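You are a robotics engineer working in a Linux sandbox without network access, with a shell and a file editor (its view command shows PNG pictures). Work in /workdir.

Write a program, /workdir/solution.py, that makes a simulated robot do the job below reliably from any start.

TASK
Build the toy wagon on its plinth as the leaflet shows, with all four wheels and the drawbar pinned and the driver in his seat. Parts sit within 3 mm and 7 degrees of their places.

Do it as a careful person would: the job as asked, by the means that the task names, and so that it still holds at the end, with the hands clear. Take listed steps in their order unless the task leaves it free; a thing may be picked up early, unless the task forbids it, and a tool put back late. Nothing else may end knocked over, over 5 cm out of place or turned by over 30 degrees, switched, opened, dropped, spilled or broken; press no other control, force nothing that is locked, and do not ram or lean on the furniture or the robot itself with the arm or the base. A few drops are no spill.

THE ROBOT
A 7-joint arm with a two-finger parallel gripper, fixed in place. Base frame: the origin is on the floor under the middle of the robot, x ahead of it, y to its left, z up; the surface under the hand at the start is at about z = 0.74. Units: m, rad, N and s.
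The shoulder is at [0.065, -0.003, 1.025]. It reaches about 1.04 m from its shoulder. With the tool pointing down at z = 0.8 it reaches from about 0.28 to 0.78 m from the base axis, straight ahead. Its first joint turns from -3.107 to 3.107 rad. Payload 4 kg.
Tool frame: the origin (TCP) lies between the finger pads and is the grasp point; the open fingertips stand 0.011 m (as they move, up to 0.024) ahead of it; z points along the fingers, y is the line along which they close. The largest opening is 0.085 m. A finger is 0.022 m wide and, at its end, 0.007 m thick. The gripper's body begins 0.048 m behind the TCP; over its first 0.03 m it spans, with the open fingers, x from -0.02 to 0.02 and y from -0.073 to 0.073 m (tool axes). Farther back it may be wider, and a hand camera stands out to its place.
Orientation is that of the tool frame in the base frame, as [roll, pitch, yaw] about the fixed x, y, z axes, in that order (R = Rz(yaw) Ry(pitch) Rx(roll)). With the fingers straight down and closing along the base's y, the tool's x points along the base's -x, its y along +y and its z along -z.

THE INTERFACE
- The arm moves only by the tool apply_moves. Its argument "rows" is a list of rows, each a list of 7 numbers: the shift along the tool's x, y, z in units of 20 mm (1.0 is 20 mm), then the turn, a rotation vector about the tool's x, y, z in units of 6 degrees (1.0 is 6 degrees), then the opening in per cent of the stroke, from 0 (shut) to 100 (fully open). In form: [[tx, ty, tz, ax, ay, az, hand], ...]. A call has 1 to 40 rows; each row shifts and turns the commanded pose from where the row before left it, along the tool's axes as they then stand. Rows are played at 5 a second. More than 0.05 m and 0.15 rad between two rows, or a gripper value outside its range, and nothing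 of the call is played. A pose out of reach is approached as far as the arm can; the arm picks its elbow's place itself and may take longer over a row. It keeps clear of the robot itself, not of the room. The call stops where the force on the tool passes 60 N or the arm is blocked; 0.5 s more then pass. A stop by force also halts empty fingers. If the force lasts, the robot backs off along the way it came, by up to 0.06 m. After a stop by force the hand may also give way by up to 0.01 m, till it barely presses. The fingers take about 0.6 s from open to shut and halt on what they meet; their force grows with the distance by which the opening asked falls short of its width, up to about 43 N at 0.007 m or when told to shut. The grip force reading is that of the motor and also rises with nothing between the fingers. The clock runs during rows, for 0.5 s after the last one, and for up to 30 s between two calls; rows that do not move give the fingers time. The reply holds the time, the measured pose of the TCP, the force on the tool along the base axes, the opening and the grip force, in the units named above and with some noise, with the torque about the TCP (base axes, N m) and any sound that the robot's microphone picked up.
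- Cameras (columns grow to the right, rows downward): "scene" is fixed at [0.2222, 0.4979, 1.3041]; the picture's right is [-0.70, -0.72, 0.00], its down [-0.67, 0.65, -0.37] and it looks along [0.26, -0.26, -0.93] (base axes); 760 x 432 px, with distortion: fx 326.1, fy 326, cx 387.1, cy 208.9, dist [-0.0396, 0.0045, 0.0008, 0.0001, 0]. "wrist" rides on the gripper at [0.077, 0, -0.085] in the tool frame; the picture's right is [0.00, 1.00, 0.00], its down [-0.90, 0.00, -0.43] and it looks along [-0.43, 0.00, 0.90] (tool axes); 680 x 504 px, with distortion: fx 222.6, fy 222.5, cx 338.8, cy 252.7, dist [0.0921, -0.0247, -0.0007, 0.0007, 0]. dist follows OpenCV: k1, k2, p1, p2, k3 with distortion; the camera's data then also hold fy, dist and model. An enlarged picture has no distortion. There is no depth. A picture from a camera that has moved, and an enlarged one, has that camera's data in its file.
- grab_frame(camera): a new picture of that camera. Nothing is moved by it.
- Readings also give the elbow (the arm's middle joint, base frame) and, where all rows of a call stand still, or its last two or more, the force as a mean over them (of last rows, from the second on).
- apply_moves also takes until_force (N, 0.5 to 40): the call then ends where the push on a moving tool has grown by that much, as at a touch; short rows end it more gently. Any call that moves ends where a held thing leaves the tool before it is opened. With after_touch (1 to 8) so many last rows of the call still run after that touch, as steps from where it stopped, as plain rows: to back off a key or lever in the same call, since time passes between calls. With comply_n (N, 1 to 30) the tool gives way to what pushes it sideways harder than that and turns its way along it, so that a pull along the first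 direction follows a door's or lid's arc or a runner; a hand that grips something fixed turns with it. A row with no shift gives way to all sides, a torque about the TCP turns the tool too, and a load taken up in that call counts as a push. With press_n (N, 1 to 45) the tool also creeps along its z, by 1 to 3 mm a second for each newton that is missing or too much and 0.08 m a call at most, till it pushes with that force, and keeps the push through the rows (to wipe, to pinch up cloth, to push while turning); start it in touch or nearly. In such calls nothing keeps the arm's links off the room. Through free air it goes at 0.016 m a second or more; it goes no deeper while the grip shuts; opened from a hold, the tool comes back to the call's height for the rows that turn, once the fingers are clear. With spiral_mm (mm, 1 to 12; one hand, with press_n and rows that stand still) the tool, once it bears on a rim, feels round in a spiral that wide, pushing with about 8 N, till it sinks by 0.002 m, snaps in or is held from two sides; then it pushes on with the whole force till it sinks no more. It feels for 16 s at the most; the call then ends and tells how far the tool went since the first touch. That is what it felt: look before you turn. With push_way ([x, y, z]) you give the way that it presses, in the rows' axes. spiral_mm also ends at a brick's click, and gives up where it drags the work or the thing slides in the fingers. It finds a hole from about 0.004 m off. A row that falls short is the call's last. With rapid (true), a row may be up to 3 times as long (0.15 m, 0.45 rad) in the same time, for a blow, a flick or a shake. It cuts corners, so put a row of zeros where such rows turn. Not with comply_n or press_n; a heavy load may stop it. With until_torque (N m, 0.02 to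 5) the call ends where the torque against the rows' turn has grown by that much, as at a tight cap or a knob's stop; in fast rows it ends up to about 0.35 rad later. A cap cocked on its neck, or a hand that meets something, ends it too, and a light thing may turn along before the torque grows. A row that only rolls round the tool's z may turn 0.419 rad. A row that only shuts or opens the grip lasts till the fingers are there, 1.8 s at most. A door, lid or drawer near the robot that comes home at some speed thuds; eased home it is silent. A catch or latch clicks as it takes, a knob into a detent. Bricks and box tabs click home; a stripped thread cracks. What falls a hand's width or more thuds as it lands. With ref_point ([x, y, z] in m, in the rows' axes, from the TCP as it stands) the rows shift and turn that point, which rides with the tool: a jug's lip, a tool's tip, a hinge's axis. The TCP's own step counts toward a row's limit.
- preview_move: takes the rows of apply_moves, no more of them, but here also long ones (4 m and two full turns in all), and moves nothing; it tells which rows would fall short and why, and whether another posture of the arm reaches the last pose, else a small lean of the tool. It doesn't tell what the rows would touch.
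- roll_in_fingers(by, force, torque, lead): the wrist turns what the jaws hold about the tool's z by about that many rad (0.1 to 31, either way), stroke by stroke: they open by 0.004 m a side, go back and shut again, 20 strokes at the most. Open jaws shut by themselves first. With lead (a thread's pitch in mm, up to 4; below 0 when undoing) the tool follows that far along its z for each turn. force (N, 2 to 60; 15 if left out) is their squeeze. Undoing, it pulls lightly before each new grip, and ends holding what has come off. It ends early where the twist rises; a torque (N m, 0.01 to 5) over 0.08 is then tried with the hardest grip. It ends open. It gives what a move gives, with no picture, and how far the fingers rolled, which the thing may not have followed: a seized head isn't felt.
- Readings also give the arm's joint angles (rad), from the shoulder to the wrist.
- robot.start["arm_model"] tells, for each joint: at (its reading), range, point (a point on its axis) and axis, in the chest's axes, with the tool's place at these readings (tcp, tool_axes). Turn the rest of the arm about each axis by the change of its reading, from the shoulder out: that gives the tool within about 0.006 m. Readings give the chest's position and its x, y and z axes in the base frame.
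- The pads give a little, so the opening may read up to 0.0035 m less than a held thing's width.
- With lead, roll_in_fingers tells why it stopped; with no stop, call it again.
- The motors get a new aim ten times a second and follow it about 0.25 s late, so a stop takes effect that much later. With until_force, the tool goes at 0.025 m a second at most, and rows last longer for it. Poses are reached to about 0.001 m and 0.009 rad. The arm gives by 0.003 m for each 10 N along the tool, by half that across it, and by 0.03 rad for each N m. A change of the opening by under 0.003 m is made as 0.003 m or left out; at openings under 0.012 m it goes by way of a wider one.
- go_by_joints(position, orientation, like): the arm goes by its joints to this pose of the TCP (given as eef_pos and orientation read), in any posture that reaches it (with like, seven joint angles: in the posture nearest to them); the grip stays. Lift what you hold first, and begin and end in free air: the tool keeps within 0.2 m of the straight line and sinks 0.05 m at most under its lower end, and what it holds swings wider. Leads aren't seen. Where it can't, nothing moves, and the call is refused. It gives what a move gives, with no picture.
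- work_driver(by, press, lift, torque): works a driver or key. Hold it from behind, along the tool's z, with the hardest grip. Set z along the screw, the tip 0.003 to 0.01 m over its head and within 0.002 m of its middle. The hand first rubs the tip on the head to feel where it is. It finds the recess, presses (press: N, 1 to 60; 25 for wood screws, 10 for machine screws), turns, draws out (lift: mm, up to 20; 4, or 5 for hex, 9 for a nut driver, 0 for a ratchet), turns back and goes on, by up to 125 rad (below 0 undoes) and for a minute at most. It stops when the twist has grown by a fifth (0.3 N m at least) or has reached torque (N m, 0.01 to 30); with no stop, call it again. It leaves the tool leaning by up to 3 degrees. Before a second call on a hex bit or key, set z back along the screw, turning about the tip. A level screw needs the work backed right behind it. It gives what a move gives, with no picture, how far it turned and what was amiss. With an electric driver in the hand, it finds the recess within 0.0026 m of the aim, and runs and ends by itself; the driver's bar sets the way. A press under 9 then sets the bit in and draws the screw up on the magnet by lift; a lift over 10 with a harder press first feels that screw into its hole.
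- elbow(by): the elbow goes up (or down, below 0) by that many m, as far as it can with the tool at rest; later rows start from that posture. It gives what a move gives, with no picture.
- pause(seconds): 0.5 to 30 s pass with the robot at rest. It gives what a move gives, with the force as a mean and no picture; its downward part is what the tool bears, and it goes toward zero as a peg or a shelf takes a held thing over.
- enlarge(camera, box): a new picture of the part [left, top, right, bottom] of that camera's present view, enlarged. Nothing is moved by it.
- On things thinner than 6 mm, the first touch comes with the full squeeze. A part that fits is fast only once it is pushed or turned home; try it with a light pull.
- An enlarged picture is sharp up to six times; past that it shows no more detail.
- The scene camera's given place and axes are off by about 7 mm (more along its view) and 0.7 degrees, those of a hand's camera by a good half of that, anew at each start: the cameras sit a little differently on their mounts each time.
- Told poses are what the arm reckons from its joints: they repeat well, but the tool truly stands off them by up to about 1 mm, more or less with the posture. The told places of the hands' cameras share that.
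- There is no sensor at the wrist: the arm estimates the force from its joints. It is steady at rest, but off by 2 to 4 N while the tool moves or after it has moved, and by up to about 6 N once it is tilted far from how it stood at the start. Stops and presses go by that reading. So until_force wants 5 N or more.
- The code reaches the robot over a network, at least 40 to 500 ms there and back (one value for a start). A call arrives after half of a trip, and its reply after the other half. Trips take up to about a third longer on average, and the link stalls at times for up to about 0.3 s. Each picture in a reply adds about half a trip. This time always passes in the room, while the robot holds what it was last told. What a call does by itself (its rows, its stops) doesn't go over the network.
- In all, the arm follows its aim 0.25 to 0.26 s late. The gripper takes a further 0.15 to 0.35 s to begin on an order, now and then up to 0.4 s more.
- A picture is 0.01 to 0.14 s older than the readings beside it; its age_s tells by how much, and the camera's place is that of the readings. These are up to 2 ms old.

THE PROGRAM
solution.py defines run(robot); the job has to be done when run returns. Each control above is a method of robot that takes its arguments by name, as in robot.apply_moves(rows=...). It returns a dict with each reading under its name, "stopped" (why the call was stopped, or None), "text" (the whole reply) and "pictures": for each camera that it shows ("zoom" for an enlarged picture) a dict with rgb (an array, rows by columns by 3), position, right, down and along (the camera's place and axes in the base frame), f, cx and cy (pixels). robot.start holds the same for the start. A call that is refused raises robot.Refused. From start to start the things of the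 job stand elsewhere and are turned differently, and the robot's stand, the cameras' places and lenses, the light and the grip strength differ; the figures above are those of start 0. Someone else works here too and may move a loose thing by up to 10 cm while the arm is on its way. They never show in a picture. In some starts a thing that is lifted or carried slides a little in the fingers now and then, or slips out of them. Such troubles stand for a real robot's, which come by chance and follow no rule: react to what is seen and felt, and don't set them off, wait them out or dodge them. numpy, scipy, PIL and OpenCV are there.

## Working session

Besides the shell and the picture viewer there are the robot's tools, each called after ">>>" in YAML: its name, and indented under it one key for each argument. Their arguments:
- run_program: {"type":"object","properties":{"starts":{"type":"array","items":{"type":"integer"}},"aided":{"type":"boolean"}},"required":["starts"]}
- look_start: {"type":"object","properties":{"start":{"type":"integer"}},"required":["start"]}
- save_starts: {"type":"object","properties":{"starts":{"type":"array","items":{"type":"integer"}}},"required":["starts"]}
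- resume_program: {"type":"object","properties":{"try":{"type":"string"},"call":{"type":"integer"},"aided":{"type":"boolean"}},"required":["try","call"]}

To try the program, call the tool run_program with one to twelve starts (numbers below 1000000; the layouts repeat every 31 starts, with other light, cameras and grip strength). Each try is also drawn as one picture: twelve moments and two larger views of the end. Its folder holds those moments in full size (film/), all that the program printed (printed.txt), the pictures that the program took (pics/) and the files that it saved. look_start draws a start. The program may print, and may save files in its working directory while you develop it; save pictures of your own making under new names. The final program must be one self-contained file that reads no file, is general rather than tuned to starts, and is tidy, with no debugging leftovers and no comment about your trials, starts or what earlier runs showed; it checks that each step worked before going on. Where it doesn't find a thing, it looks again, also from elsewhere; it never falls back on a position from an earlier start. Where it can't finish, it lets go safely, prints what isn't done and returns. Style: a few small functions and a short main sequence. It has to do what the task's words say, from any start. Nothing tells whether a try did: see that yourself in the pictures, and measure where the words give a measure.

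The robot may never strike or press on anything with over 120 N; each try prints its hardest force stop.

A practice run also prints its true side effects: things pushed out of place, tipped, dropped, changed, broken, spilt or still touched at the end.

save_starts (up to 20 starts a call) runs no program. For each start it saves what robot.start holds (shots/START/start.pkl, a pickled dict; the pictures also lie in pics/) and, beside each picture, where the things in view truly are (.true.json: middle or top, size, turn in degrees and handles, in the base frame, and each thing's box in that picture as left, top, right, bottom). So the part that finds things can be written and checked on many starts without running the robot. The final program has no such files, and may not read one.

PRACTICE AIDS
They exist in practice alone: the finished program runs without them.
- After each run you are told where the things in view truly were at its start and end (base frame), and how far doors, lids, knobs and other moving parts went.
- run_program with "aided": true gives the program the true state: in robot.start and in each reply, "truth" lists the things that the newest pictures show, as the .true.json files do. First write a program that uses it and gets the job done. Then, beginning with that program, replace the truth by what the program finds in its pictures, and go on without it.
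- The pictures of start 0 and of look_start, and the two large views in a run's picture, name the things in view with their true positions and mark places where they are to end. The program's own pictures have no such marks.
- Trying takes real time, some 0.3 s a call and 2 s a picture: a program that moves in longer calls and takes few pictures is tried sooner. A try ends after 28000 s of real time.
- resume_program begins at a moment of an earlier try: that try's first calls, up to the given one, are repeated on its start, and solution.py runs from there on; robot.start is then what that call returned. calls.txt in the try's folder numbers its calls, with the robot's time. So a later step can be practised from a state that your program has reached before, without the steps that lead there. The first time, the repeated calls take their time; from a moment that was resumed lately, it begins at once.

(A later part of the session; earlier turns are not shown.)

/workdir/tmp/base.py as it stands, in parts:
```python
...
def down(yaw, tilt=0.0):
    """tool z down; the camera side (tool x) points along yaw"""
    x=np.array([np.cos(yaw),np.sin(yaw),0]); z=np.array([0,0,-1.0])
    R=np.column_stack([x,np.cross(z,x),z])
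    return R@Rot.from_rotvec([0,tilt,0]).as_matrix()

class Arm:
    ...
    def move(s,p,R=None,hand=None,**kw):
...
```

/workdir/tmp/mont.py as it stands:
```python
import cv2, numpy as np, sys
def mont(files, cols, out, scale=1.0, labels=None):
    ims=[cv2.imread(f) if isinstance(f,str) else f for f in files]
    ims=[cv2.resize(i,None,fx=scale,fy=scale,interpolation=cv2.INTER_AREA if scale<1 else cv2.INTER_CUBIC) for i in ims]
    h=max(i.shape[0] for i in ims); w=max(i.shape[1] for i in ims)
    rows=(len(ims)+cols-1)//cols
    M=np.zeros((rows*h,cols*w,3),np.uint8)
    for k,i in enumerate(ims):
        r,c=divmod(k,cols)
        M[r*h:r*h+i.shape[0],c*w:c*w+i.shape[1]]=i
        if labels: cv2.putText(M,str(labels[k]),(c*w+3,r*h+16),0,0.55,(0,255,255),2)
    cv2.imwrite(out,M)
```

>>> run_program:
  starts: [0]
  aided: true

```text
start 0: the program ran to its end; ended at 6 s after 5 calls; force stops 0; side effects: none; picture: runs/004_start0/film.png
truly, at the start (base frame, m): wooden linchpin middle [0.345, 0.687, 0.759], turned 57.0 degrees; wooden linchpin middle [0.373, 0.537, 0.759], turned -121.0 degrees; wooden linchpin middle [0.527, 0.524, 0.759], turned -134.0 degrees; wooden linchpin middle [0.719, 0.109, 0.759], turned 172.0 degrees; wagon wheel middle [0.394, 0.476, 0.783], turned 41.0 degrees; wagon wheel middle [0.462, 0.535, 0.783], turned 41.0 degrees; wagon wheel middle [0.65, 0.182, 0.783], turned 41.0 degrees; wagon wheel middle [0.718, 0.241, 0.783], turned 41.0 degrees; turned stake middle [0.304, 0.597, 0.789], turned -49.0 degrees; turned stake middle [0.338, 0.626, 0.789], turned -49.0 degrees; turned stake middle [0.334, 0.563, 0.789], turned -49.0 degrees; turned stake middle [0.368, 0.592, 0.789], turned -49.0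 degrees; side rail middle [0.541, 0.191, 0.757], turned 102.0 degrees; side rail middle [0.468, 0.131, 0.757], turned -135.0 degrees; drawbar middle [0.186, 0.497, 0.757], turned -90.0 degrees; wagon seat middle [0.442, 0.25, 0.773], turned 98.0 degrees
truly, at the end (base frame, m): wooden linchpin middle [0.345, 0.687, 0.759], turned 57.0 degrees; wooden linchpin middle [0.373, 0.537, 0.759], turned -121.0 degrees; wooden linchpin middle [0.527, 0.524, 0.759], turned -134.0 degrees; wooden linchpin middle [0.719, 0.109, 0.759], turned 172.0 degrees; wagon wheel middle [0.394, 0.476, 0.783], turned 41.0 degrees; wagon wheel middle [0.462, 0.535, 0.783], turned 41.0 degrees; wagon wheel middle [0.65, 0.182, 0.783], turned 41.0 degrees; wagon wheel middle [0.718, 0.241, 0.783], turned 41.0 degrees; turned stake middle [0.304, 0.597, 0.789], turned -49.0 degrees; turned stake middle [0.338, 0.626, 0.789], turned -49.0 degrees; turned stake middle [0.334, 0.563, 0.789], turned -49.0 degrees; turned stake middle [0.368, 0.592, 0.789], turned -49.0 degrees; side rail middle [0.541, 0.191, 0.757], turned 102.0 degrees; side rail middle [0.468, 0.131, 0.757], turned -135.0 degrees; drawbar middle [0.186, 0.497, 0.757], turned -90.0 degrees; toy driver middle [0.857, 0.086, 0.778], turned -58.0 degrees
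0, 'tilt': 0, 'foot_top_z': [0.755, 0.823]}, {'name': 'turned stake', 'centre': [0.368, 0.592, 0.789], 'size': [0.015, 0.015, 0.068], 'yaw': -49.0, 'tilt': 0, 'foot_top_z': [0.755, 0.823]}, {'name': 'side rail', 'centre': [0.541, 0.191, 0.757], 'size': [0.02, 0.122, 0.011], 'yaw': 102.0, 'tilt': 0, 'foot_top_z': [0.752, 0.763]}, {'name': 'side rail', 'centre': [0.468, 0.131, 0.757], 'size': [0.02, 0.122, 0.011], 'yaw': -135.0, 'tilt': 0, 'foot_top_z': [0.752, 0.763]}, {'name': 'drawbar', 'centre': [0.186, 0.497, 0.757], 'size': [0.048, 0.106, 0.01], 'yaw': -90.0, 'tilt': 0, 'foot_top_z': [0.752, 0.762]}, {'name': 'wagon seat', 'centre': [0.442, 0.25, 0.773], 'size': [0.056, 0.03, 0.042], 'yaw': 98.0, 'tilt': 0, 'foot_top_z': [0.752, 0.794]}]
1.07 times; it has an f, cx and cy of its own
{'position': array([0.2222, 0.4979, 1.3041]), 'right': array([-0.6976, -0.7165,  0.    ]), 'down': array([-0.6666,  0.649 , -0.3666]), 'along': array([ 0.2627, -0.2558, -0.9304]), 'f': 349.7, 'cx': 450.8, 'cy': 181.7, 'age_s': 0.023, 'rgb': (434, 760, 3)}
clock: 2.0
eef_pos: [0.4202, 0.519, 1.0502]
orientation: [3.138, -0.004, -2.429]
wrist_force: [-3.1, 1.1, -0.6]
ft_torque: [-0.19, -0.39, -0.09]
opening: 0.0852
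gripper_force: 0.1
joint angles: [0.925, 0.894, -0.157, 0.457, 0.12, 1.798, 2.855]
elbow: [0.2608, 0.258, 1.2891]
joints allow a turn about the tool's z of: [6.109, -0.175]
chest position: [0.0, -0.0002, 1.0249]
chest axes: [[1.0, 0.0, 0.0], [0.0, 1.0, 0.0], [0.0, 0.0, 1.0]]
dict_keys(['stopped', 'text', 'clock', 'eef_pos', 'orientation', 'wrist_force', 'ft_torque', 'opening', 'gripper_force', 'joint angles', 'elbow', "joints allow a turn about the tool's z of", 'chest position', 'chest axes', 'truth', 'pictures']) dict_keys([])
clock: 5.5
eef_pos: [0.46, 0.5599, 1.0309]
orientation: [-3.142, 1.22, -2.428]
wrist_force: [-4.4, -0.2, -0.4]
ft_torque: [0.33, -0.12, 0.03]
opening: 0.0852
gripper_force: 0.1
joint angles: [1.864, 0.853, 1.215, 1.962, 0.396, -0.487, 2.016]
elbow: [-0.0242, 0.3101, 1.297]
joints allow a turn about the tool's z of: [6.283, -0.524]
chest position: [0.0, -0.0002, 1.0249]
chest axes: [[1.0, 0.0, 0.0], [0.0, 1.0, 0.0], [0.0, 0.0, 1.0]]
taken
2.08 times; it has an f, cx and cy of its own
{'position': array([0.3799, 0.4889, 0.9878]), 'right': array([-6.540e-01,  7.564e-01, -2.000e-04]), 'down': array([-0.0721, -0.062 ,  0.9955]), 'along': array([0.753 , 0.6511, 0.0951]), 'f': 464.0, 'cx': 338.1, 'cy': 499.2, 'age_s': 0.041, 'rgb': (507, 680, 3)}
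```

```bash
cd /workdir && ls -R runs/004_start0 && cat runs/004_start0/calls.txt
```

```text
runs/004_start0:
calls.txt
film
film.png
pics
printed.txt
solution.py

runs/004_start0/film:
00_0s.png
01_0s.png
02_0s.png
03_6s.png
04_6s.png
05_6s.png
06_6s.png
07_6s.png
08_6s.png
09_6s.png
10_6s.png
11_6s.png

runs/004_start0/pics:
000_scene.json
000_scene.png
000_wrist.json
000_wrist.png
001_zoom.json
001_zoom.png
005_wrist.json
005_wrist.png
006_zoom.json
006_zoom.png
1 0.1 s enlarge
2 2.0 s apply_moves
3 5.5 s apply_moves
4 5.6 s grab_frame
5 5.7 s enlarge
```

View /workdir/runs/004_start0/film.png

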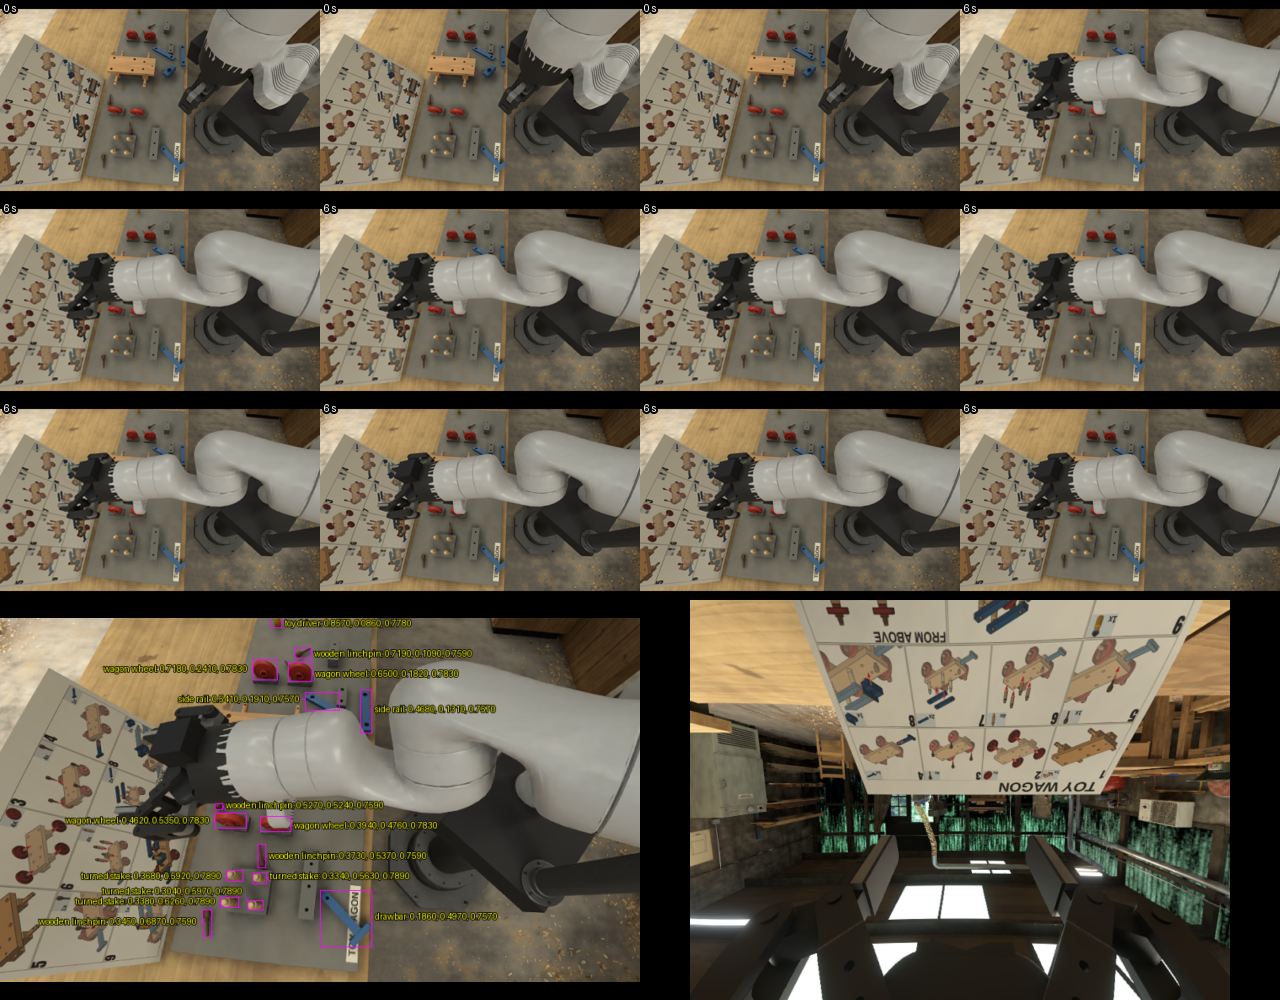

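```bash
cd /workdir && cat tmp/base.py > solution.py && cat >> solution.py <<'E'

def run(robot):
    a=Arm(robot)
    r=a.move([0.42,0.52,1.05],down(np.radians(41+180),np.radians(0)))
    r=a.move([0.42,0.53,0.97],down(np.radians(41+180),np.radians(-50)))
    r=robot.grab_frame(camera='wrist')
    for j in range(3):
      for i in range(3):
        z=robot.enlarge(camera='wrist',box=[150+i*120,0+j*90,310+i*120,120+j*90])
E
```

```text
(no output)
```

>>> run_program:
  starts: [0]
  aided: true

```text
start 0: the program ran to its end; ended at 6 s after 12 calls; force stops 0; side effects: none; picture: runs/005_start0/film.png
truly, at the start (base frame, m): wooden linchpin middle [0.345, 0.687, 0.759], turned 57.0 degrees; wooden linchpin middle [0.373, 0.537, 0.759], turned -121.0 degrees; wooden linchpin middle [0.527, 0.524, 0.759], turned -134.0 degrees; wooden linchpin middle [0.719, 0.109, 0.759], turned 172.0 degrees; wagon wheel middle [0.394, 0.476, 0.783], turned 41.0 degrees; wagon wheel middle [0.462, 0.535, 0.783], turned 41.0 degrees; wagon wheel middle [0.65, 0.182, 0.783], turned 41.0 degrees; wagon wheel middle [0.718, 0.241, 0.783], turned 41.0 degrees; turned stake middle [0.304, 0.597, 0.789], turned -49.0 degrees; turned stake middle [0.338, 0.626, 0.789], turned -49.0 degrees; turned stake middle [0.334, 0.563, 0.789], turned -49.0 degrees; turned stake middle [0.368, 0.592, 0.789], turned -49.0 degrees; side rail middle [0.541, 0.191, 0.757], turned 102.0 degrees; side rail middle [0.468, 0.131, 0.757], turned -135.0 degrees; drawbar middle [0.186, 0.497, 0.757], turned -90.0 degrees; wagon seat middle [0.442, 0.25, 0.773], turned 98.0 degrees
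truly, at the end (base frame, m): wooden linchpin middle [0.345, 0.687, 0.759], turned 57.0 degrees; wooden linchpin middle [0.373, 0.537, 0.759], turned -121.0 degrees; wooden linchpin middle [0.527, 0.524, 0.759], turned -134.0 degrees; wooden linchpin middle [0.719, 0.109, 0.759], turned 172.0 degrees; wagon wheel middle [0.394, 0.476, 0.783], turned 41.0 degrees; wagon wheel middle [0.462, 0.535, 0.783], turned 41.0 degrees; wagon wheel middle [0.65, 0.182, 0.783], turned 41.0 degrees; wagon wheel middle [0.718, 0.241, 0.783], turned 41.0 degrees; turned stake middle [0.304, 0.597, 0.789], turned -49.0 degrees; turned stake middle [0.338, 0.626, 0.789], turned -49.0 degrees; turned stake middle [0.334, 0.563, 0.789], turned -49.0 degrees; turned stake middle [0.368, 0.592, 0.789], turned -49.0 degrees; side rail middle [0.541, 0.191, 0.757], turned 102.0 degrees; side rail middle [0.468, 0.131, 0.757], turned -135.0 degrees; drawbar middle [0.186, 0.497, 0.757], turned -90.0 degrees; toy driver middle [0.857, 0.086, 0.778], turned -58.0 degrees
```

```bash
cd /workdir && cat > tmp/rect.py <<'E'
import cv2,json,numpy as np,glob
def load(p):
    c=json.load(open(p.replace('.png','.json'))); c['bgr']=cv2.imread(p); return c
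def proj(c,P):
    d=P-np.array(c['position']); x=d@np.array(c['right']); y=d@np.array(c['down']); z=d@np.array(c['along'])
    x=x/z;y=y/z
    if 'dist' in c:
        k1,k2,p1,p2,k3=c['dist']; r2=x*x+y*y; g=1+k1*r2+k2*r2*r2+k3*r2**3
        x,y=x*g+2*p1*x*y+p2*(r2+2*x*x), y*g+p1*(r2+2*y*y)+2*p2*x*y
    return np.stack([c['f']*x+c['cx'],c.get('fy',c['f'])*y+c['cy']],-1)
E
python3 -c "
import sys; sys.path.insert(0,'tmp')
from rect import *
fs=sorted(glob.glob('runs/005_start0/pics/*zoom.png'))
c0=load(sorted(glob.glob('runs/005_start0/pics/*wrist.png'))[-1])
# virtual camera mosaic
F=800;W,H=1700,1150
u,v=np.meshgrid(np.arange(W),np.arange(H))
D=((u-W/2)/F)[...,None]*np.array(c0['right'])+((v-900)/F)[...,None]*np.array(c0['down'])+np.array(c0['along'])
P=np.array(c0['position'])+D
M=np.zeros((H,W,3),np.uint8)
for f in fs:
    c=load(f); q=proj(c,P).astype(np.float32)
    im=cv2.remap(c['bgr'],q[...,0],q[...,1],cv2.INTER_LINEAR)
    ok=(q[...,0]>2)&(q[...,0]<677)&(q[...,1]>2)&(q[...,1]<500)
    M[ok]=im[ok]
cv2.imwrite('tmp/a.png',M[::-1,::-1])
"
```

```text
(no output)
```

View /workdir/tmp/a.png

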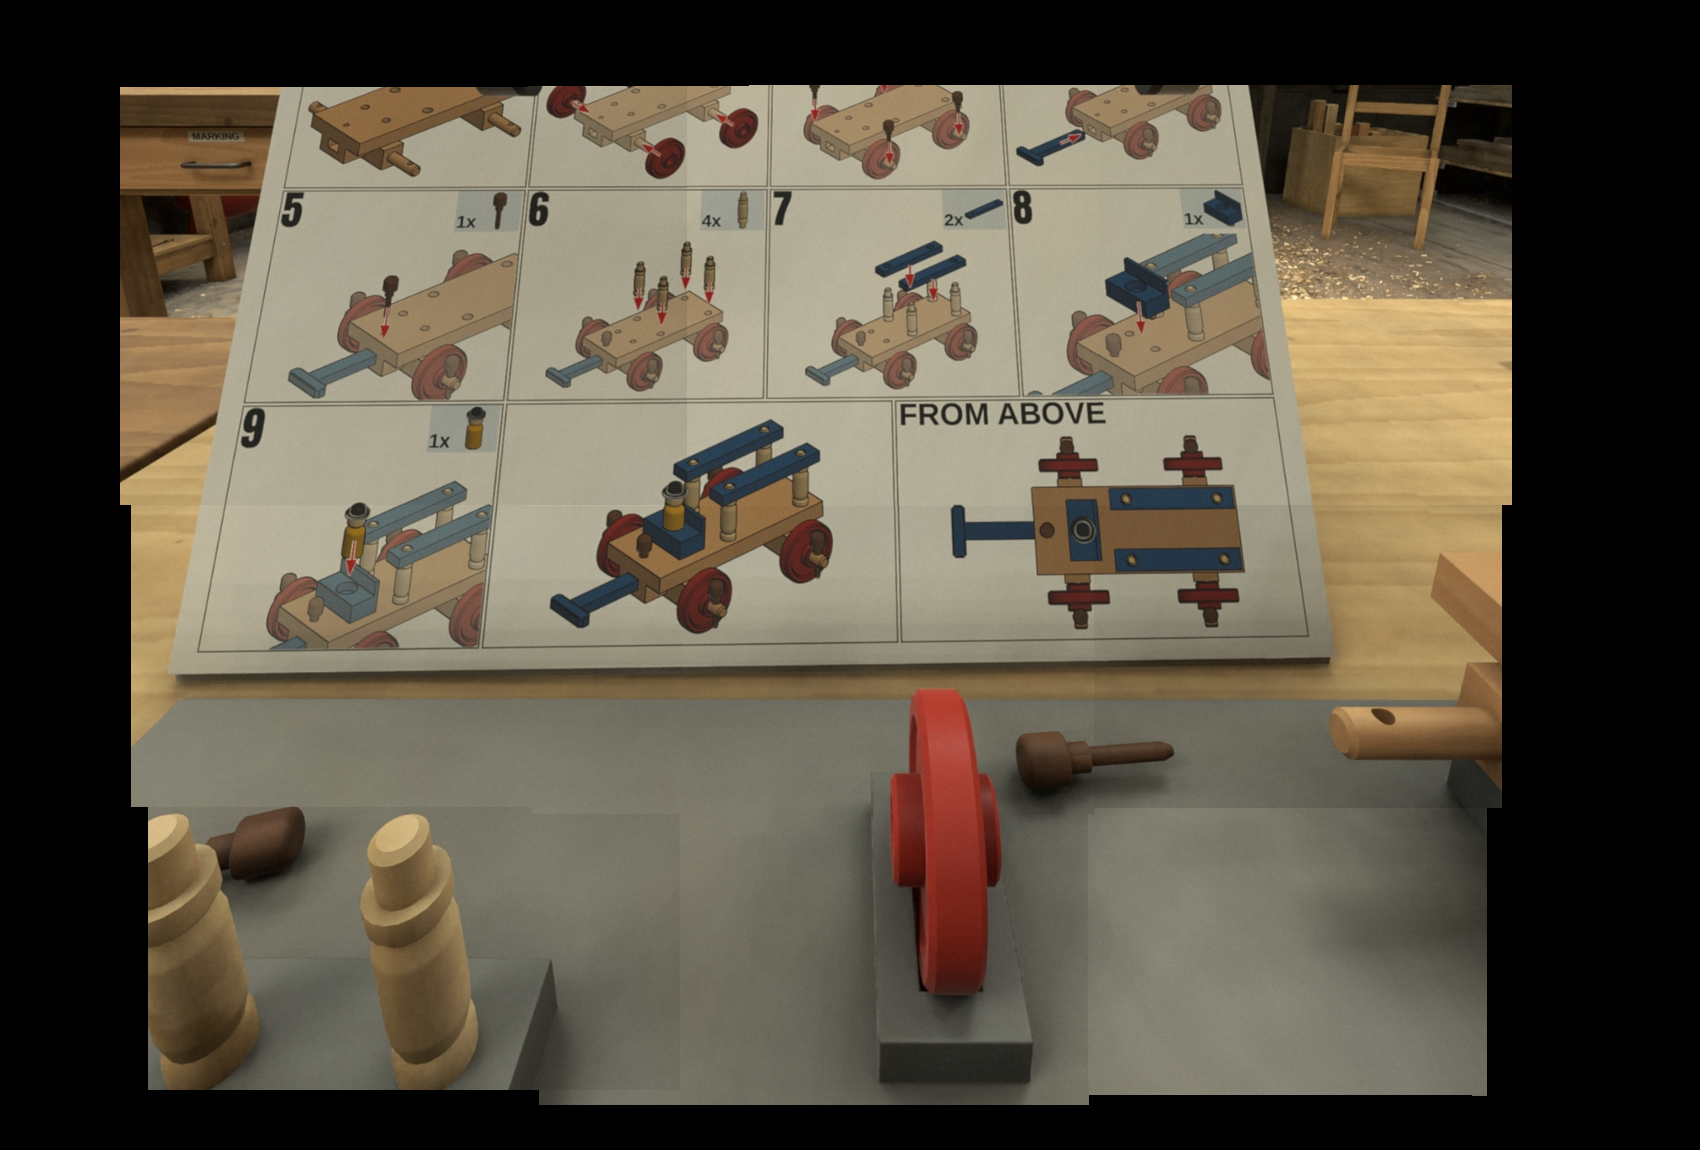

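```bash
cd /workdir && cat > tmp/list.py <<'E'
import json,pickle,numpy as np
def things(s):
    T={}
    for c in ['scene','wrist']:
        for t in json.load(open(f'shots/{s}/pics/000_{c}.true.json'))['things']:
            T[(t['name'],tuple(t['centre']))]=t
    return list(T.values())
if __name__=='__main__':
  for s in range(31):
    T=things(s)
    W=np.array([t['centre'] for t in T if 'wheel' in t['name']])[:,:2]
    o=W.mean(0); yaw=[t['yaw'] for t in T if 'wheel' in t['name']][0]
    w,vv=np.linalg.eigh(np.cov(W.T)); u=vv[:,0]; u=u*np.sign(u@o); v=np.array([-u[1],u[0]]); yaw=np.degrees(np.arctan2(u[1],u[0]))
    L=lambda t:tuple(int(round(x)) for x in (1000*(np.array(t['centre'][:2])-o)@u,1000*(np.array(t['centre'][:2])-o)@v))
    line=f"{s} o={o.round(3)} yaw={yaw:.1f} robot@{(-o@u*1000):.0f},{(-o@v*1000):.0f} "
    for t in T:
        n=t['name'].split()[-1]
        if n in('wheel','stake') and s>1: continue
        line+=f" {n[:4]}{L(t)}".replace(', ',',')+f"{(t['yaw']-yaw+180)%360-180:.0f}"
        if n in('seat','driver','chassis') or (t['tilt']!=(90 if n in('linchpin','wheel') else 0)) or t['foot_top_z'][0]<0.75 : line+=f"/t{t['tilt']}z{t['foot_top_z']}"
    print(line)
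  print([t for t in things(28) if 'chassis' in t['name'] or 'driver' in t['name']])
E
python3 tmp/list.py
```

```text
0 o=[0.556 0.359] yaw=41.1 robot@-655,95  linc(57,386)16 linc(-21,255)-162 linc(87,144)-175 linc(-41,-295)131 whee(-45,195)-0 whee(45,195)-0 whee(-45,-195)-0 whee(45,-195)-0 stak(-33,345)-90 stak(11,345)-90 stak(-33,300)-90 stak(12,300)-90 rail(-121,-116)61 rail(-216,-114)-176 draw(-188,347)-131 seat(-157,-7)57/t0z[0.752, 0.794]
1 o=[0.41  0.494] yaw=49.1 robot@-642,-14  linc(-132,-27)93 linc(-57,-292)-29 linc(46,-269)-14 whee(-45,195)-0 whee(45,195)-0 whee(-45,-195)-0 whee(45,-195)-0 rail(27,-110)148 rail(-40,-395)-84 draw(-57,440)127/t15z[0.739, 0.775] seat(-169,-381)-23/t0z[0.752, 0.794] driv(162,-253)93/t87z[0.736, 0.766]
2 o=[0.412 0.41 ] yaw=49.8 robot@-579,50  linc(-194,256)-16 linc(-64,278)-151 linc(-218,169)103 linc(-93,-293)140 linc(-115,-25)-27 rail(101,-259)-116 rail(-9,-379)66 draw(68,347)-176
3 o=[0.605 0.323] yaw=38.3 robot@-675,121  linc(-105,406)-40 linc(-89,286)-167 linc(-131,29)-142 linc(-201,-36)-149 linc(97,-294)81/t82z[0.746, 0.769] rail(-199,-285)7 rail(16,-348)71 draw(50,105)-70
4 o=[0.488 0.442] yaw=41.3 robot@-659,-10  linc(-99,220)69 linc(97,118)30 linc(-176,283)133 linc(21,-152)-92 rail(-4,-274)-90 rail(18,-366)150 draw(-170,165)6 seat(-37,142)15/t0z[0.752, 0.794]
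5 o=[0.401 0.46 ] yaw=51.1 robot@-610,23  linc(-155,222)-110 linc(-134,438)-177/t130z[0.737, 0.781] linc(-143,78)25 linc(-209,-286)-11 linc(9,-136)-11 rail(72,-251)-73 rail(-18,-387)108 draw(-90,123)-89
6 o=[0.441 0.33 ] yaw=43.1 robot@-548,60  linc(45,142)-13 linc(-122,21)-93 linc(-155,123)113 linc(-162,-263)46 linc(-149,-230)-158 rail(87,-264)103 rail(-48,-133)83 draw(-17,407)-75
7 o=[0.509 0.414] yaw=41.1 robot@-656,22  linc(12,-389)146 linc(-115,-19)80 rail(-21,-109)27 rail(-88,-398)-116 draw(-158,131)-124 seat(-222,18)94/t0z[0.752, 0.794] driv(-130,-146)-159/t0z[0.752, 0.805]
8 o=[0.487 0.411] yaw=42.0 robot@-637,20  linc(66,375)2 linc(-63,249)-122 linc(-118,-358)-149 linc(-73,-364)68 rail(-54,-103)83 rail(73,-387)21 draw(-172,196)22 seat(-194,22)-109/t0z[0.752, 0.794]
9 o=[ 0.516 -0.11 ] yaw=0.7 robot@-514,116  linc(-187,22)-24 linc(94,352)-64 linc(-184,147)-93 linc(-125,-185)-156 linc(-224,3)172 rail(98,-117)39 rail(-29,-385)17 draw(-136,429)-68
10 o=[0.459 0.434] yaw=51.8 robot@-625,93  linc(-6,402)133 linc(84,392)6 linc(-201,289)149 linc(-59,-342)-34 linc(-185,-295)76 rail(29,-415)-94 rail(48,-106)28 draw(-140,-47)46
11 o=[0.42  0.315] yaw=42.7 robot@-523,54  linc(80,357)58 linc(-49,391)-46 linc(-215,-90)41 linc(-224,-131)-88/t114z[0.738, 0.771] rail(-151,-360)77 rail(-54,-104)-82 draw(-203,121)-167 seat(21,-403)176/t0z[0.752, 0.794]
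12 o=[0.504 0.465] yaw=48.6 robot@-682,70  linc(-22,387)124 linc(-141,-22)116 linc(-39,-284)2 linc(-215,-2)-175 rail(-196,-334)12 rail(-27,-423)63 draw(13,-104)62 seat(-209,-215)-100/t0z[0.752, 0.794]
13 o=[0.424 0.347] yaw=41.1 robot@-547,17  linc(-204,345)116 linc(-212,41)-83 linc(33,426)3 linc(-222,-1)-83/t133z[0.738, 0.781] rail(88,-145)-90 rail(-140,-380)38 draw(-43,126)89 seat(-94,-136)-53/t0z[0.752, 0.794]
14 o=[0.507 0.33 ] yaw=46.9 robot@-587,144  linc(-171,46)-99 linc(-211,165)-75 linc(93,245)-70 linc(4,-277)27 linc(-230,-117)161/t0z[0.74, 0.786] rail(-170,-221)-103 rail(-71,-71)98 draw(-34,105)-106
15 o=[ 0.442 -0.504] yaw=-47.8 robot@-670,11  linc(-113,387)20 linc(35,411)-174 linc(-227,-5)-107/t0z[0.74, 0.786] rail(18,-235)95 rail(69,-354)-87 draw(7,120)125 seat(-69,-136)137/t0z[0.752, 0.794] driv(-129,-376)-113/t0z[0.752, 0.805]
16 o=[0.565 0.4  ] yaw=49.3 robot@-672,168  linc(61,227)-80 linc(-79,-372)-6 linc(-193,-162)131 rail(43,-410)120 rail(-28,-281)-146 draw(-153,-37)162 seat(-22,-139)47/t0z[0.752, 0.794] driv(-168,72)143/t0z[0.752, 0.805]
17 o=[0.448 0.424] yaw=43.3 robot@-617,-0  linc(-86,250)103 linc(94,380)-140 linc(43,429)-13 linc(-191,-36)31 rail(76,-117)-117 rail(70,-312)-40 draw(-102,431)-90 seat(-74,-308)118/t0z[0.752, 0.794]
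18 o=[0.612 0.17 ] yaw=5.3 robot@-625,-113  linc(-156,357)-53 linc(-187,287)-101 linc(8,-318)161 linc(-176,-213)112 rail(19,-374)92 rail(96,-270)103 draw(15,108)136 seat(-162,135)-103/t0z[0.752, 0.794]
19 o=[0.456 0.296] yaw=45.0 robot@-532,113  linc(-113,186)5 linc(-219,21)-157/t82z[0.746, 0.769] linc(-170,352)72 linc(-182,-163)151 linc(-55,-418)62 rail(-43,-324)40 rail(22,-237)-89 draw(7,425)82
20 o=[0.455 0.384] yaw=47.6 robot@-590,78  linc(17,395)93 linc(-168,325)-65 linc(69,-134)-57 rail(8,-411)-125 rail(-175,-85)-80 draw(-180,234)-5 seat(-168,-10)99/t0z[0.752, 0.794] driv(-157,-306)97/t0z[0.752, 0.805]
21 o=[0.448 0.299] yaw=44.5 robot@-528,101  linc(-207,400)132 linc(39,120)-26 linc(-148,424)79 linc(-138,-8)-4 linc(-231,-303)139/t0z[0.74, 0.786] rail(76,-296)-156 rail(-62,-111)117 draw(-189,92)174
22 o=[0.373 0.355] yaw=42.9 robot@-515,-6  linc(-209,33)30 linc(-133,52)27 linc(-81,414)-170 linc(-81,-144)1 linc(50,-135)101 rail(-34,-241)96 rail(-59,-349)-52 draw(-156,140)-104
23 o=[0.353 0.419] yaw=50.4 robot@-548,5  linc(-224,271)168 linc(-139,162)-60 linc(-55,420)171/t82z[0.746, 0.769] linc(-122,-375)-138 linc(-202,-308)-147 rail(-17,-401)-66 rail(118,-265)-76/t11z[0.74, 0.775] draw(-147,94)-74
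24 o=[0.536 0.258] yaw=40.8 robot@-575,156  linc(92,127)73 linc(51,342)41 linc(91,406)107 linc(0,-234)-149 linc(1,-346)115 rail(-120,14)167 rail(-6,-410)-109 draw(-148,151)-90
25 o=[0.48  0.331] yaw=40.8 robot@-580,64  linc(-183,116)79 linc(40,385)-2 linc(-194,339)-16 linc(23,-160)-81 linc(-65,-405)-103 rail(-149,-76)-94 rail(-138,-356)-105 draw(-73,118)-57
26 o=[0.514 0.222] yaw=40.8 robot@-534,168  linc(-78,262)159 linc(-164,42)-54 linc(-168,257)-18 linc(97,-259)31 linc(-217,-114)-3 rail(4,-307)14 rail(-71,-104)54 draw(33,100)-97
27 o=[0.59  0.334] yaw=42.4 robot@-661,152  linc(-22,402)99 linc(-205,18)-136 linc(-202,339)45 linc(-92,-272)-4 rail(76,-103)137 rail(-38,-360)151 draw(-110,92)139 seat(-177,-304)1/t0z[0.752, 0.794]
28 o=[0.408 0.422] yaw=46.0 robot@-588,0  linc(-7,122)-151 linc(60,-374)154 linc(-15,-367)-174 rail(39,-269)122 rail(-186,-353)2 draw(-170,14)112 seat(-193,-194)123/t0z[0.752, 0.794] driv(-150,-75)50/t0z[0.752, 0.805] chas(6,0)-90/t0z[0.775, 0.815]
29 o=[0.463 0.365] yaw=38.2 robot@-590,-0  linc(-88,307)-0 linc(-155,418)138 linc(-90,115)178 linc(-78,-132)52 rail(46,-258)-104 rail(101,-118)109 draw(40,118)-60 seat(-15,-126)-174/t0z[0.752, 0.794]
30 o=[0.532 0.433] yaw=48.3 robot@-677,109  linc(6,405)146 linc(3,135)-116 linc(-115,442)-158/t110z[0.738, 0.77] linc(-197,52)141 linc(-187,-36)-70 rail(82,-99)-144 rail(-61,-233)92 draw(-190,162)-167
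[{'name': 'toy driver', 'centre': [0.358, 0.263, 0.778], 'size': [0.024, 0.024, 0.053], 'yaw': 96.0, 'tilt': 0, 'foot_top_z': [0.752, 0.805], 'box': [433, 152, 460, 169]}, {'name': 'wagon chassis', 'centre': [0.412, 0.427, 0.795], 'size': [0.176, 0.2, 0.04], 'yaw': -44.0, 'tilt': 0, 'foot_top_z': [0.775, 0.815], 'box': [471, 114, 627, 257]}]
```

```bash
cd /workdir && cat >> tmp/base.py <<'E'

def proj(c,P):
    d=np.asarray(P)-np.array(c['position']); x=d@np.array(c['right']); y=d@np.array(c['down']); z=d@np.array(c['along'])
    x=x/z;y=y/z
    if 'dist' in c:
        k1,k2,p1,p2,k3=c['dist']; r2=x*x+y*y; g=1+k1*r2+k2*r2*r2+k3*r2**3
        x,y=x*g+2*p1*x*y+p2*(r2+2*x*x), y*g+p1*(r2+2*y*y)+2*p2*x*y
    return np.stack([c['f']*x+c['cx'],c.get('fy',c['f'])*y+c['cy']],-1)

class Ex(Arm):
    def __init__(s,robot,o,yaw):
        Arm.__init__(s,robot); s.o=np.array([*o,0]); s.yaw=np.radians(yaw); s.M=Rot.from_rotvec([0,0,s.yaw]).as_matrix()
        c=robot.start['pictures']['wrist']; s.c0=c
        s.cp=s.R.T@(np.array(c['position'])-s.p); s.cR=s.R.T@np.column_stack([c['right'],c['down'],c['along']])
        s.ry=np.pi-s.yaw if s.yaw>0 else -np.pi-s.yaw
    def W(s,u,v,z): return s.o+s.M@np.array([u/1000,v/1000,z/1000])
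    def cam(s):
        c=dict(s.c0); A=s.R@s.cR; c.update(position=s.p+s.R@s.cp,right=A[:,0],down=A[:,1],along=A[:,2]); return c
    def go(s,p,ry,tilt=0,**kw):
        ry=np.radians(ry)
        n=int(abs(ry-s.ry)//2.0)+1
        p0=s.p.copy(); r0=s.ry
        for i in range(1,n+1):
            r=s.move(p0+(p-p0)*i/n,down(s.yaw+r0+(ry-r0)*i/n,np.radians(tilt)*i/n),**kw)
        s.ry=ry
        e=np.linalg.norm(np.array(r['eef_pos'])-p)
        if e>0.003 or r['stopped']: print('SHORT',e,r['text'])
        return r
    def gocam(s,C,ry,tilt=0):
        R=down(s.yaw+np.radians(ry),np.radians(tilt))
        p=s.W(*C)-R@s.cp
        if min(p[2],s.p[2])<0.87: 
            s.move([*s.p[:2],max(s.p[2],0.88)]); s.go(np.array([*p[:2],max(p[2],0.88)]),ry,tilt)
        return s.go(p,ry,tilt)
    def zoom(s,T,rad):
        T=s.W(*T); c=s.cam(); q=proj(c,T); w=max(57,c['f']*rad/1000/((T-c['position'])@c['along'])*1.35); h=w*504/680
        q=np.clip(q,[w,h],[680-w,504-h])
        return s.robot.enlarge(camera='wrist',box=[int(q[0]-w),int(q[1]-h),int(q[0]+w),int(q[1]+h)])
E
cat tmp/base.py > solution.py && cat >> solution.py <<'E'

def run(robot):
    a=Ex(robot,(0.455,0.384),47.6)
    for ry in (150,90,0,-90):
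        a.gocam((6,0,1000),ry); a.zoom((6,0,815),115)
    a.gocam((-160,0,900),-90); a.zoom((-90,0,790),45)     # socket
    a.gocam((-60,-170,890),-90,-20); a.zoom((-45,-70,785),45)    # axle
    a.gocam((6,-190,900),-90,-20); a.zoom((6,-40,785),115)
    a.gocam((-45,-75,945),-90); a.zoom((-45,-70,785),30)
    a.gocam((-45,-195,945),-90); a.zoom((-45,-195,785),40)
    a.gocam((-45,-300,870),-90,-20); a.zoom((-45,-195,785),40)
    a.gocam((69,-134,940),-90); a.zoom((69,-134,759),30)
    a.gocam((-157,-306,940),-90); a.zoom((-157,-306,780),30)
    a.gocam((-157,-420,860),-90,-25); a.zoom((-157,-306,780),35)
    a.gocam((-175,-85,930),-90); a.zoom((-175,-85,760),70)
    a.gocam((-168,-10,930),0); a.zoom((-168,-10,780),35)
    a.gocam((-260,70,860),120,-25); a.zoom((-168,-10,775),38)
    a.gocam((-180,234,930),90); a.zoom((-180,234,760),65)
    a.gocam((-11,322,960),90); a.zoom((-11,322,800),50)
    a.gocam((-11,450,880),90,-25); a.zoom((-11,322,790),50)
    for v in (280,0,-280):
        a.gocam((-60,v,1130),90 if v>0 else 0); a.zoom((-60,v,760),250)
E
```

```text
(no output)
```

>>> run_program:
  starts: [20]

```text
start 20: the program ran to its end; ended at 82 s after 77 calls; force stops 0; side effects: none; picture: runs/006_start20/film.png
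truly, at the start (base frame, m): wooden linchpin middle [0.175, 0.663, 0.759], turned 141.0 degrees; wooden linchpin middle [0.102, 0.479, 0.759], turned -17.0 degrees; wooden linchpin middle [0.601, 0.345, 0.759], turned -9.0 degrees; wagon wheel middle [0.281, 0.482, 0.783], turned 48.0 degrees; wagon wheel middle [0.341, 0.549, 0.783], turned 48.0 degrees; wagon wheel middle [0.569, 0.219, 0.783], turned 48.0 degrees; wagon wheel middle [0.63, 0.286, 0.783], turned 48.0 degrees; turned stake middle [0.177, 0.591, 0.789], turned -42.0 degrees; turned stake middle [0.208, 0.625, 0.789], turned -42.0 degrees; turned stake middle [0.211, 0.561, 0.789], turned -42.0 degrees; turned stake middle [0.241, 0.594, 0.789], turned -42.0 degrees; side rail middle [0.764, 0.113, 0.757], turned -77.0 degrees; side rail middle [0.4, 0.198, 0.757], turned -32.0 degrees; drawbar middle [0.161, 0.409, 0.757], turned 43.0 degrees; wagon seat middle [0.349, 0.253, 0.773], turned 147.0 degrees; toy driver middle [0.576, 0.062, 0.778], turned 145.0 degrees
truly, at the end (base frame, m): wooden linchpin middle [0.177, 0.661, 0.759], turned 141.0 degrees; wooden linchpin middle [0.099, 0.48, 0.759], turned -17.0 degrees; wooden linchpin middle [0.605, 0.198, 0.759], turned 70.0 degrees; wooden linchpin middle [0.598, 0.345, 0.759], turned -9.0 degrees; wagon wheel middle [0.281, 0.482, 0.783], turned 48.0 degrees; wagon wheel middle [0.341, 0.549, 0.783], turned 48.0 degrees; wagon wheel middle [0.569, 0.219, 0.783], turned 48.0 degrees; wagon wheel middle [0.63, 0.286, 0.783], turned 48.0 degrees; turned stake middle [0.177, 0.591, 0.789], turned -42.0 degrees; turned stake middle [0.208, 0.625, 0.789], turned -42.0 degrees; turned stake middle [0.211, 0.561, 0.789], turned -42.0 degrees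; turned stake middle [0.241, 0.594, 0.789], turned -42.0 degrees; side rail middle [0.764, 0.113, 0.757], turned -77.0 degrees; side rail middle [0.4, 0.198, 0.757], turned -32.0 degrees; drawbar middle [0.161, 0.409, 0.757], turned 43.0 degrees; wagon seat middle [0.3, 0.304, 0.77], turned 140.0 degrees
```

```bash
cd /workdir && cat runs/006_start20/printed.txt; python3 -c "
import sys,glob; sys.path.insert(0,'tmp')
from mont import mont
fs=sorted(glob.glob('runs/006_start20/pics/*zoom.png')); print(len(fs))
L=[f.split('/')[-1][:3] for f in fs]
mont([fs[1]]+fs[4:9],3,'tmp/a.png',0.9,[L[1]]+L[4:9])
mont(fs[9:15],3,'tmp/b.png',0.9,L[9:15])
mont(fs[15:22],4,'tmp/c.png',0.7,L[15:22])
"
```

```text
22
```

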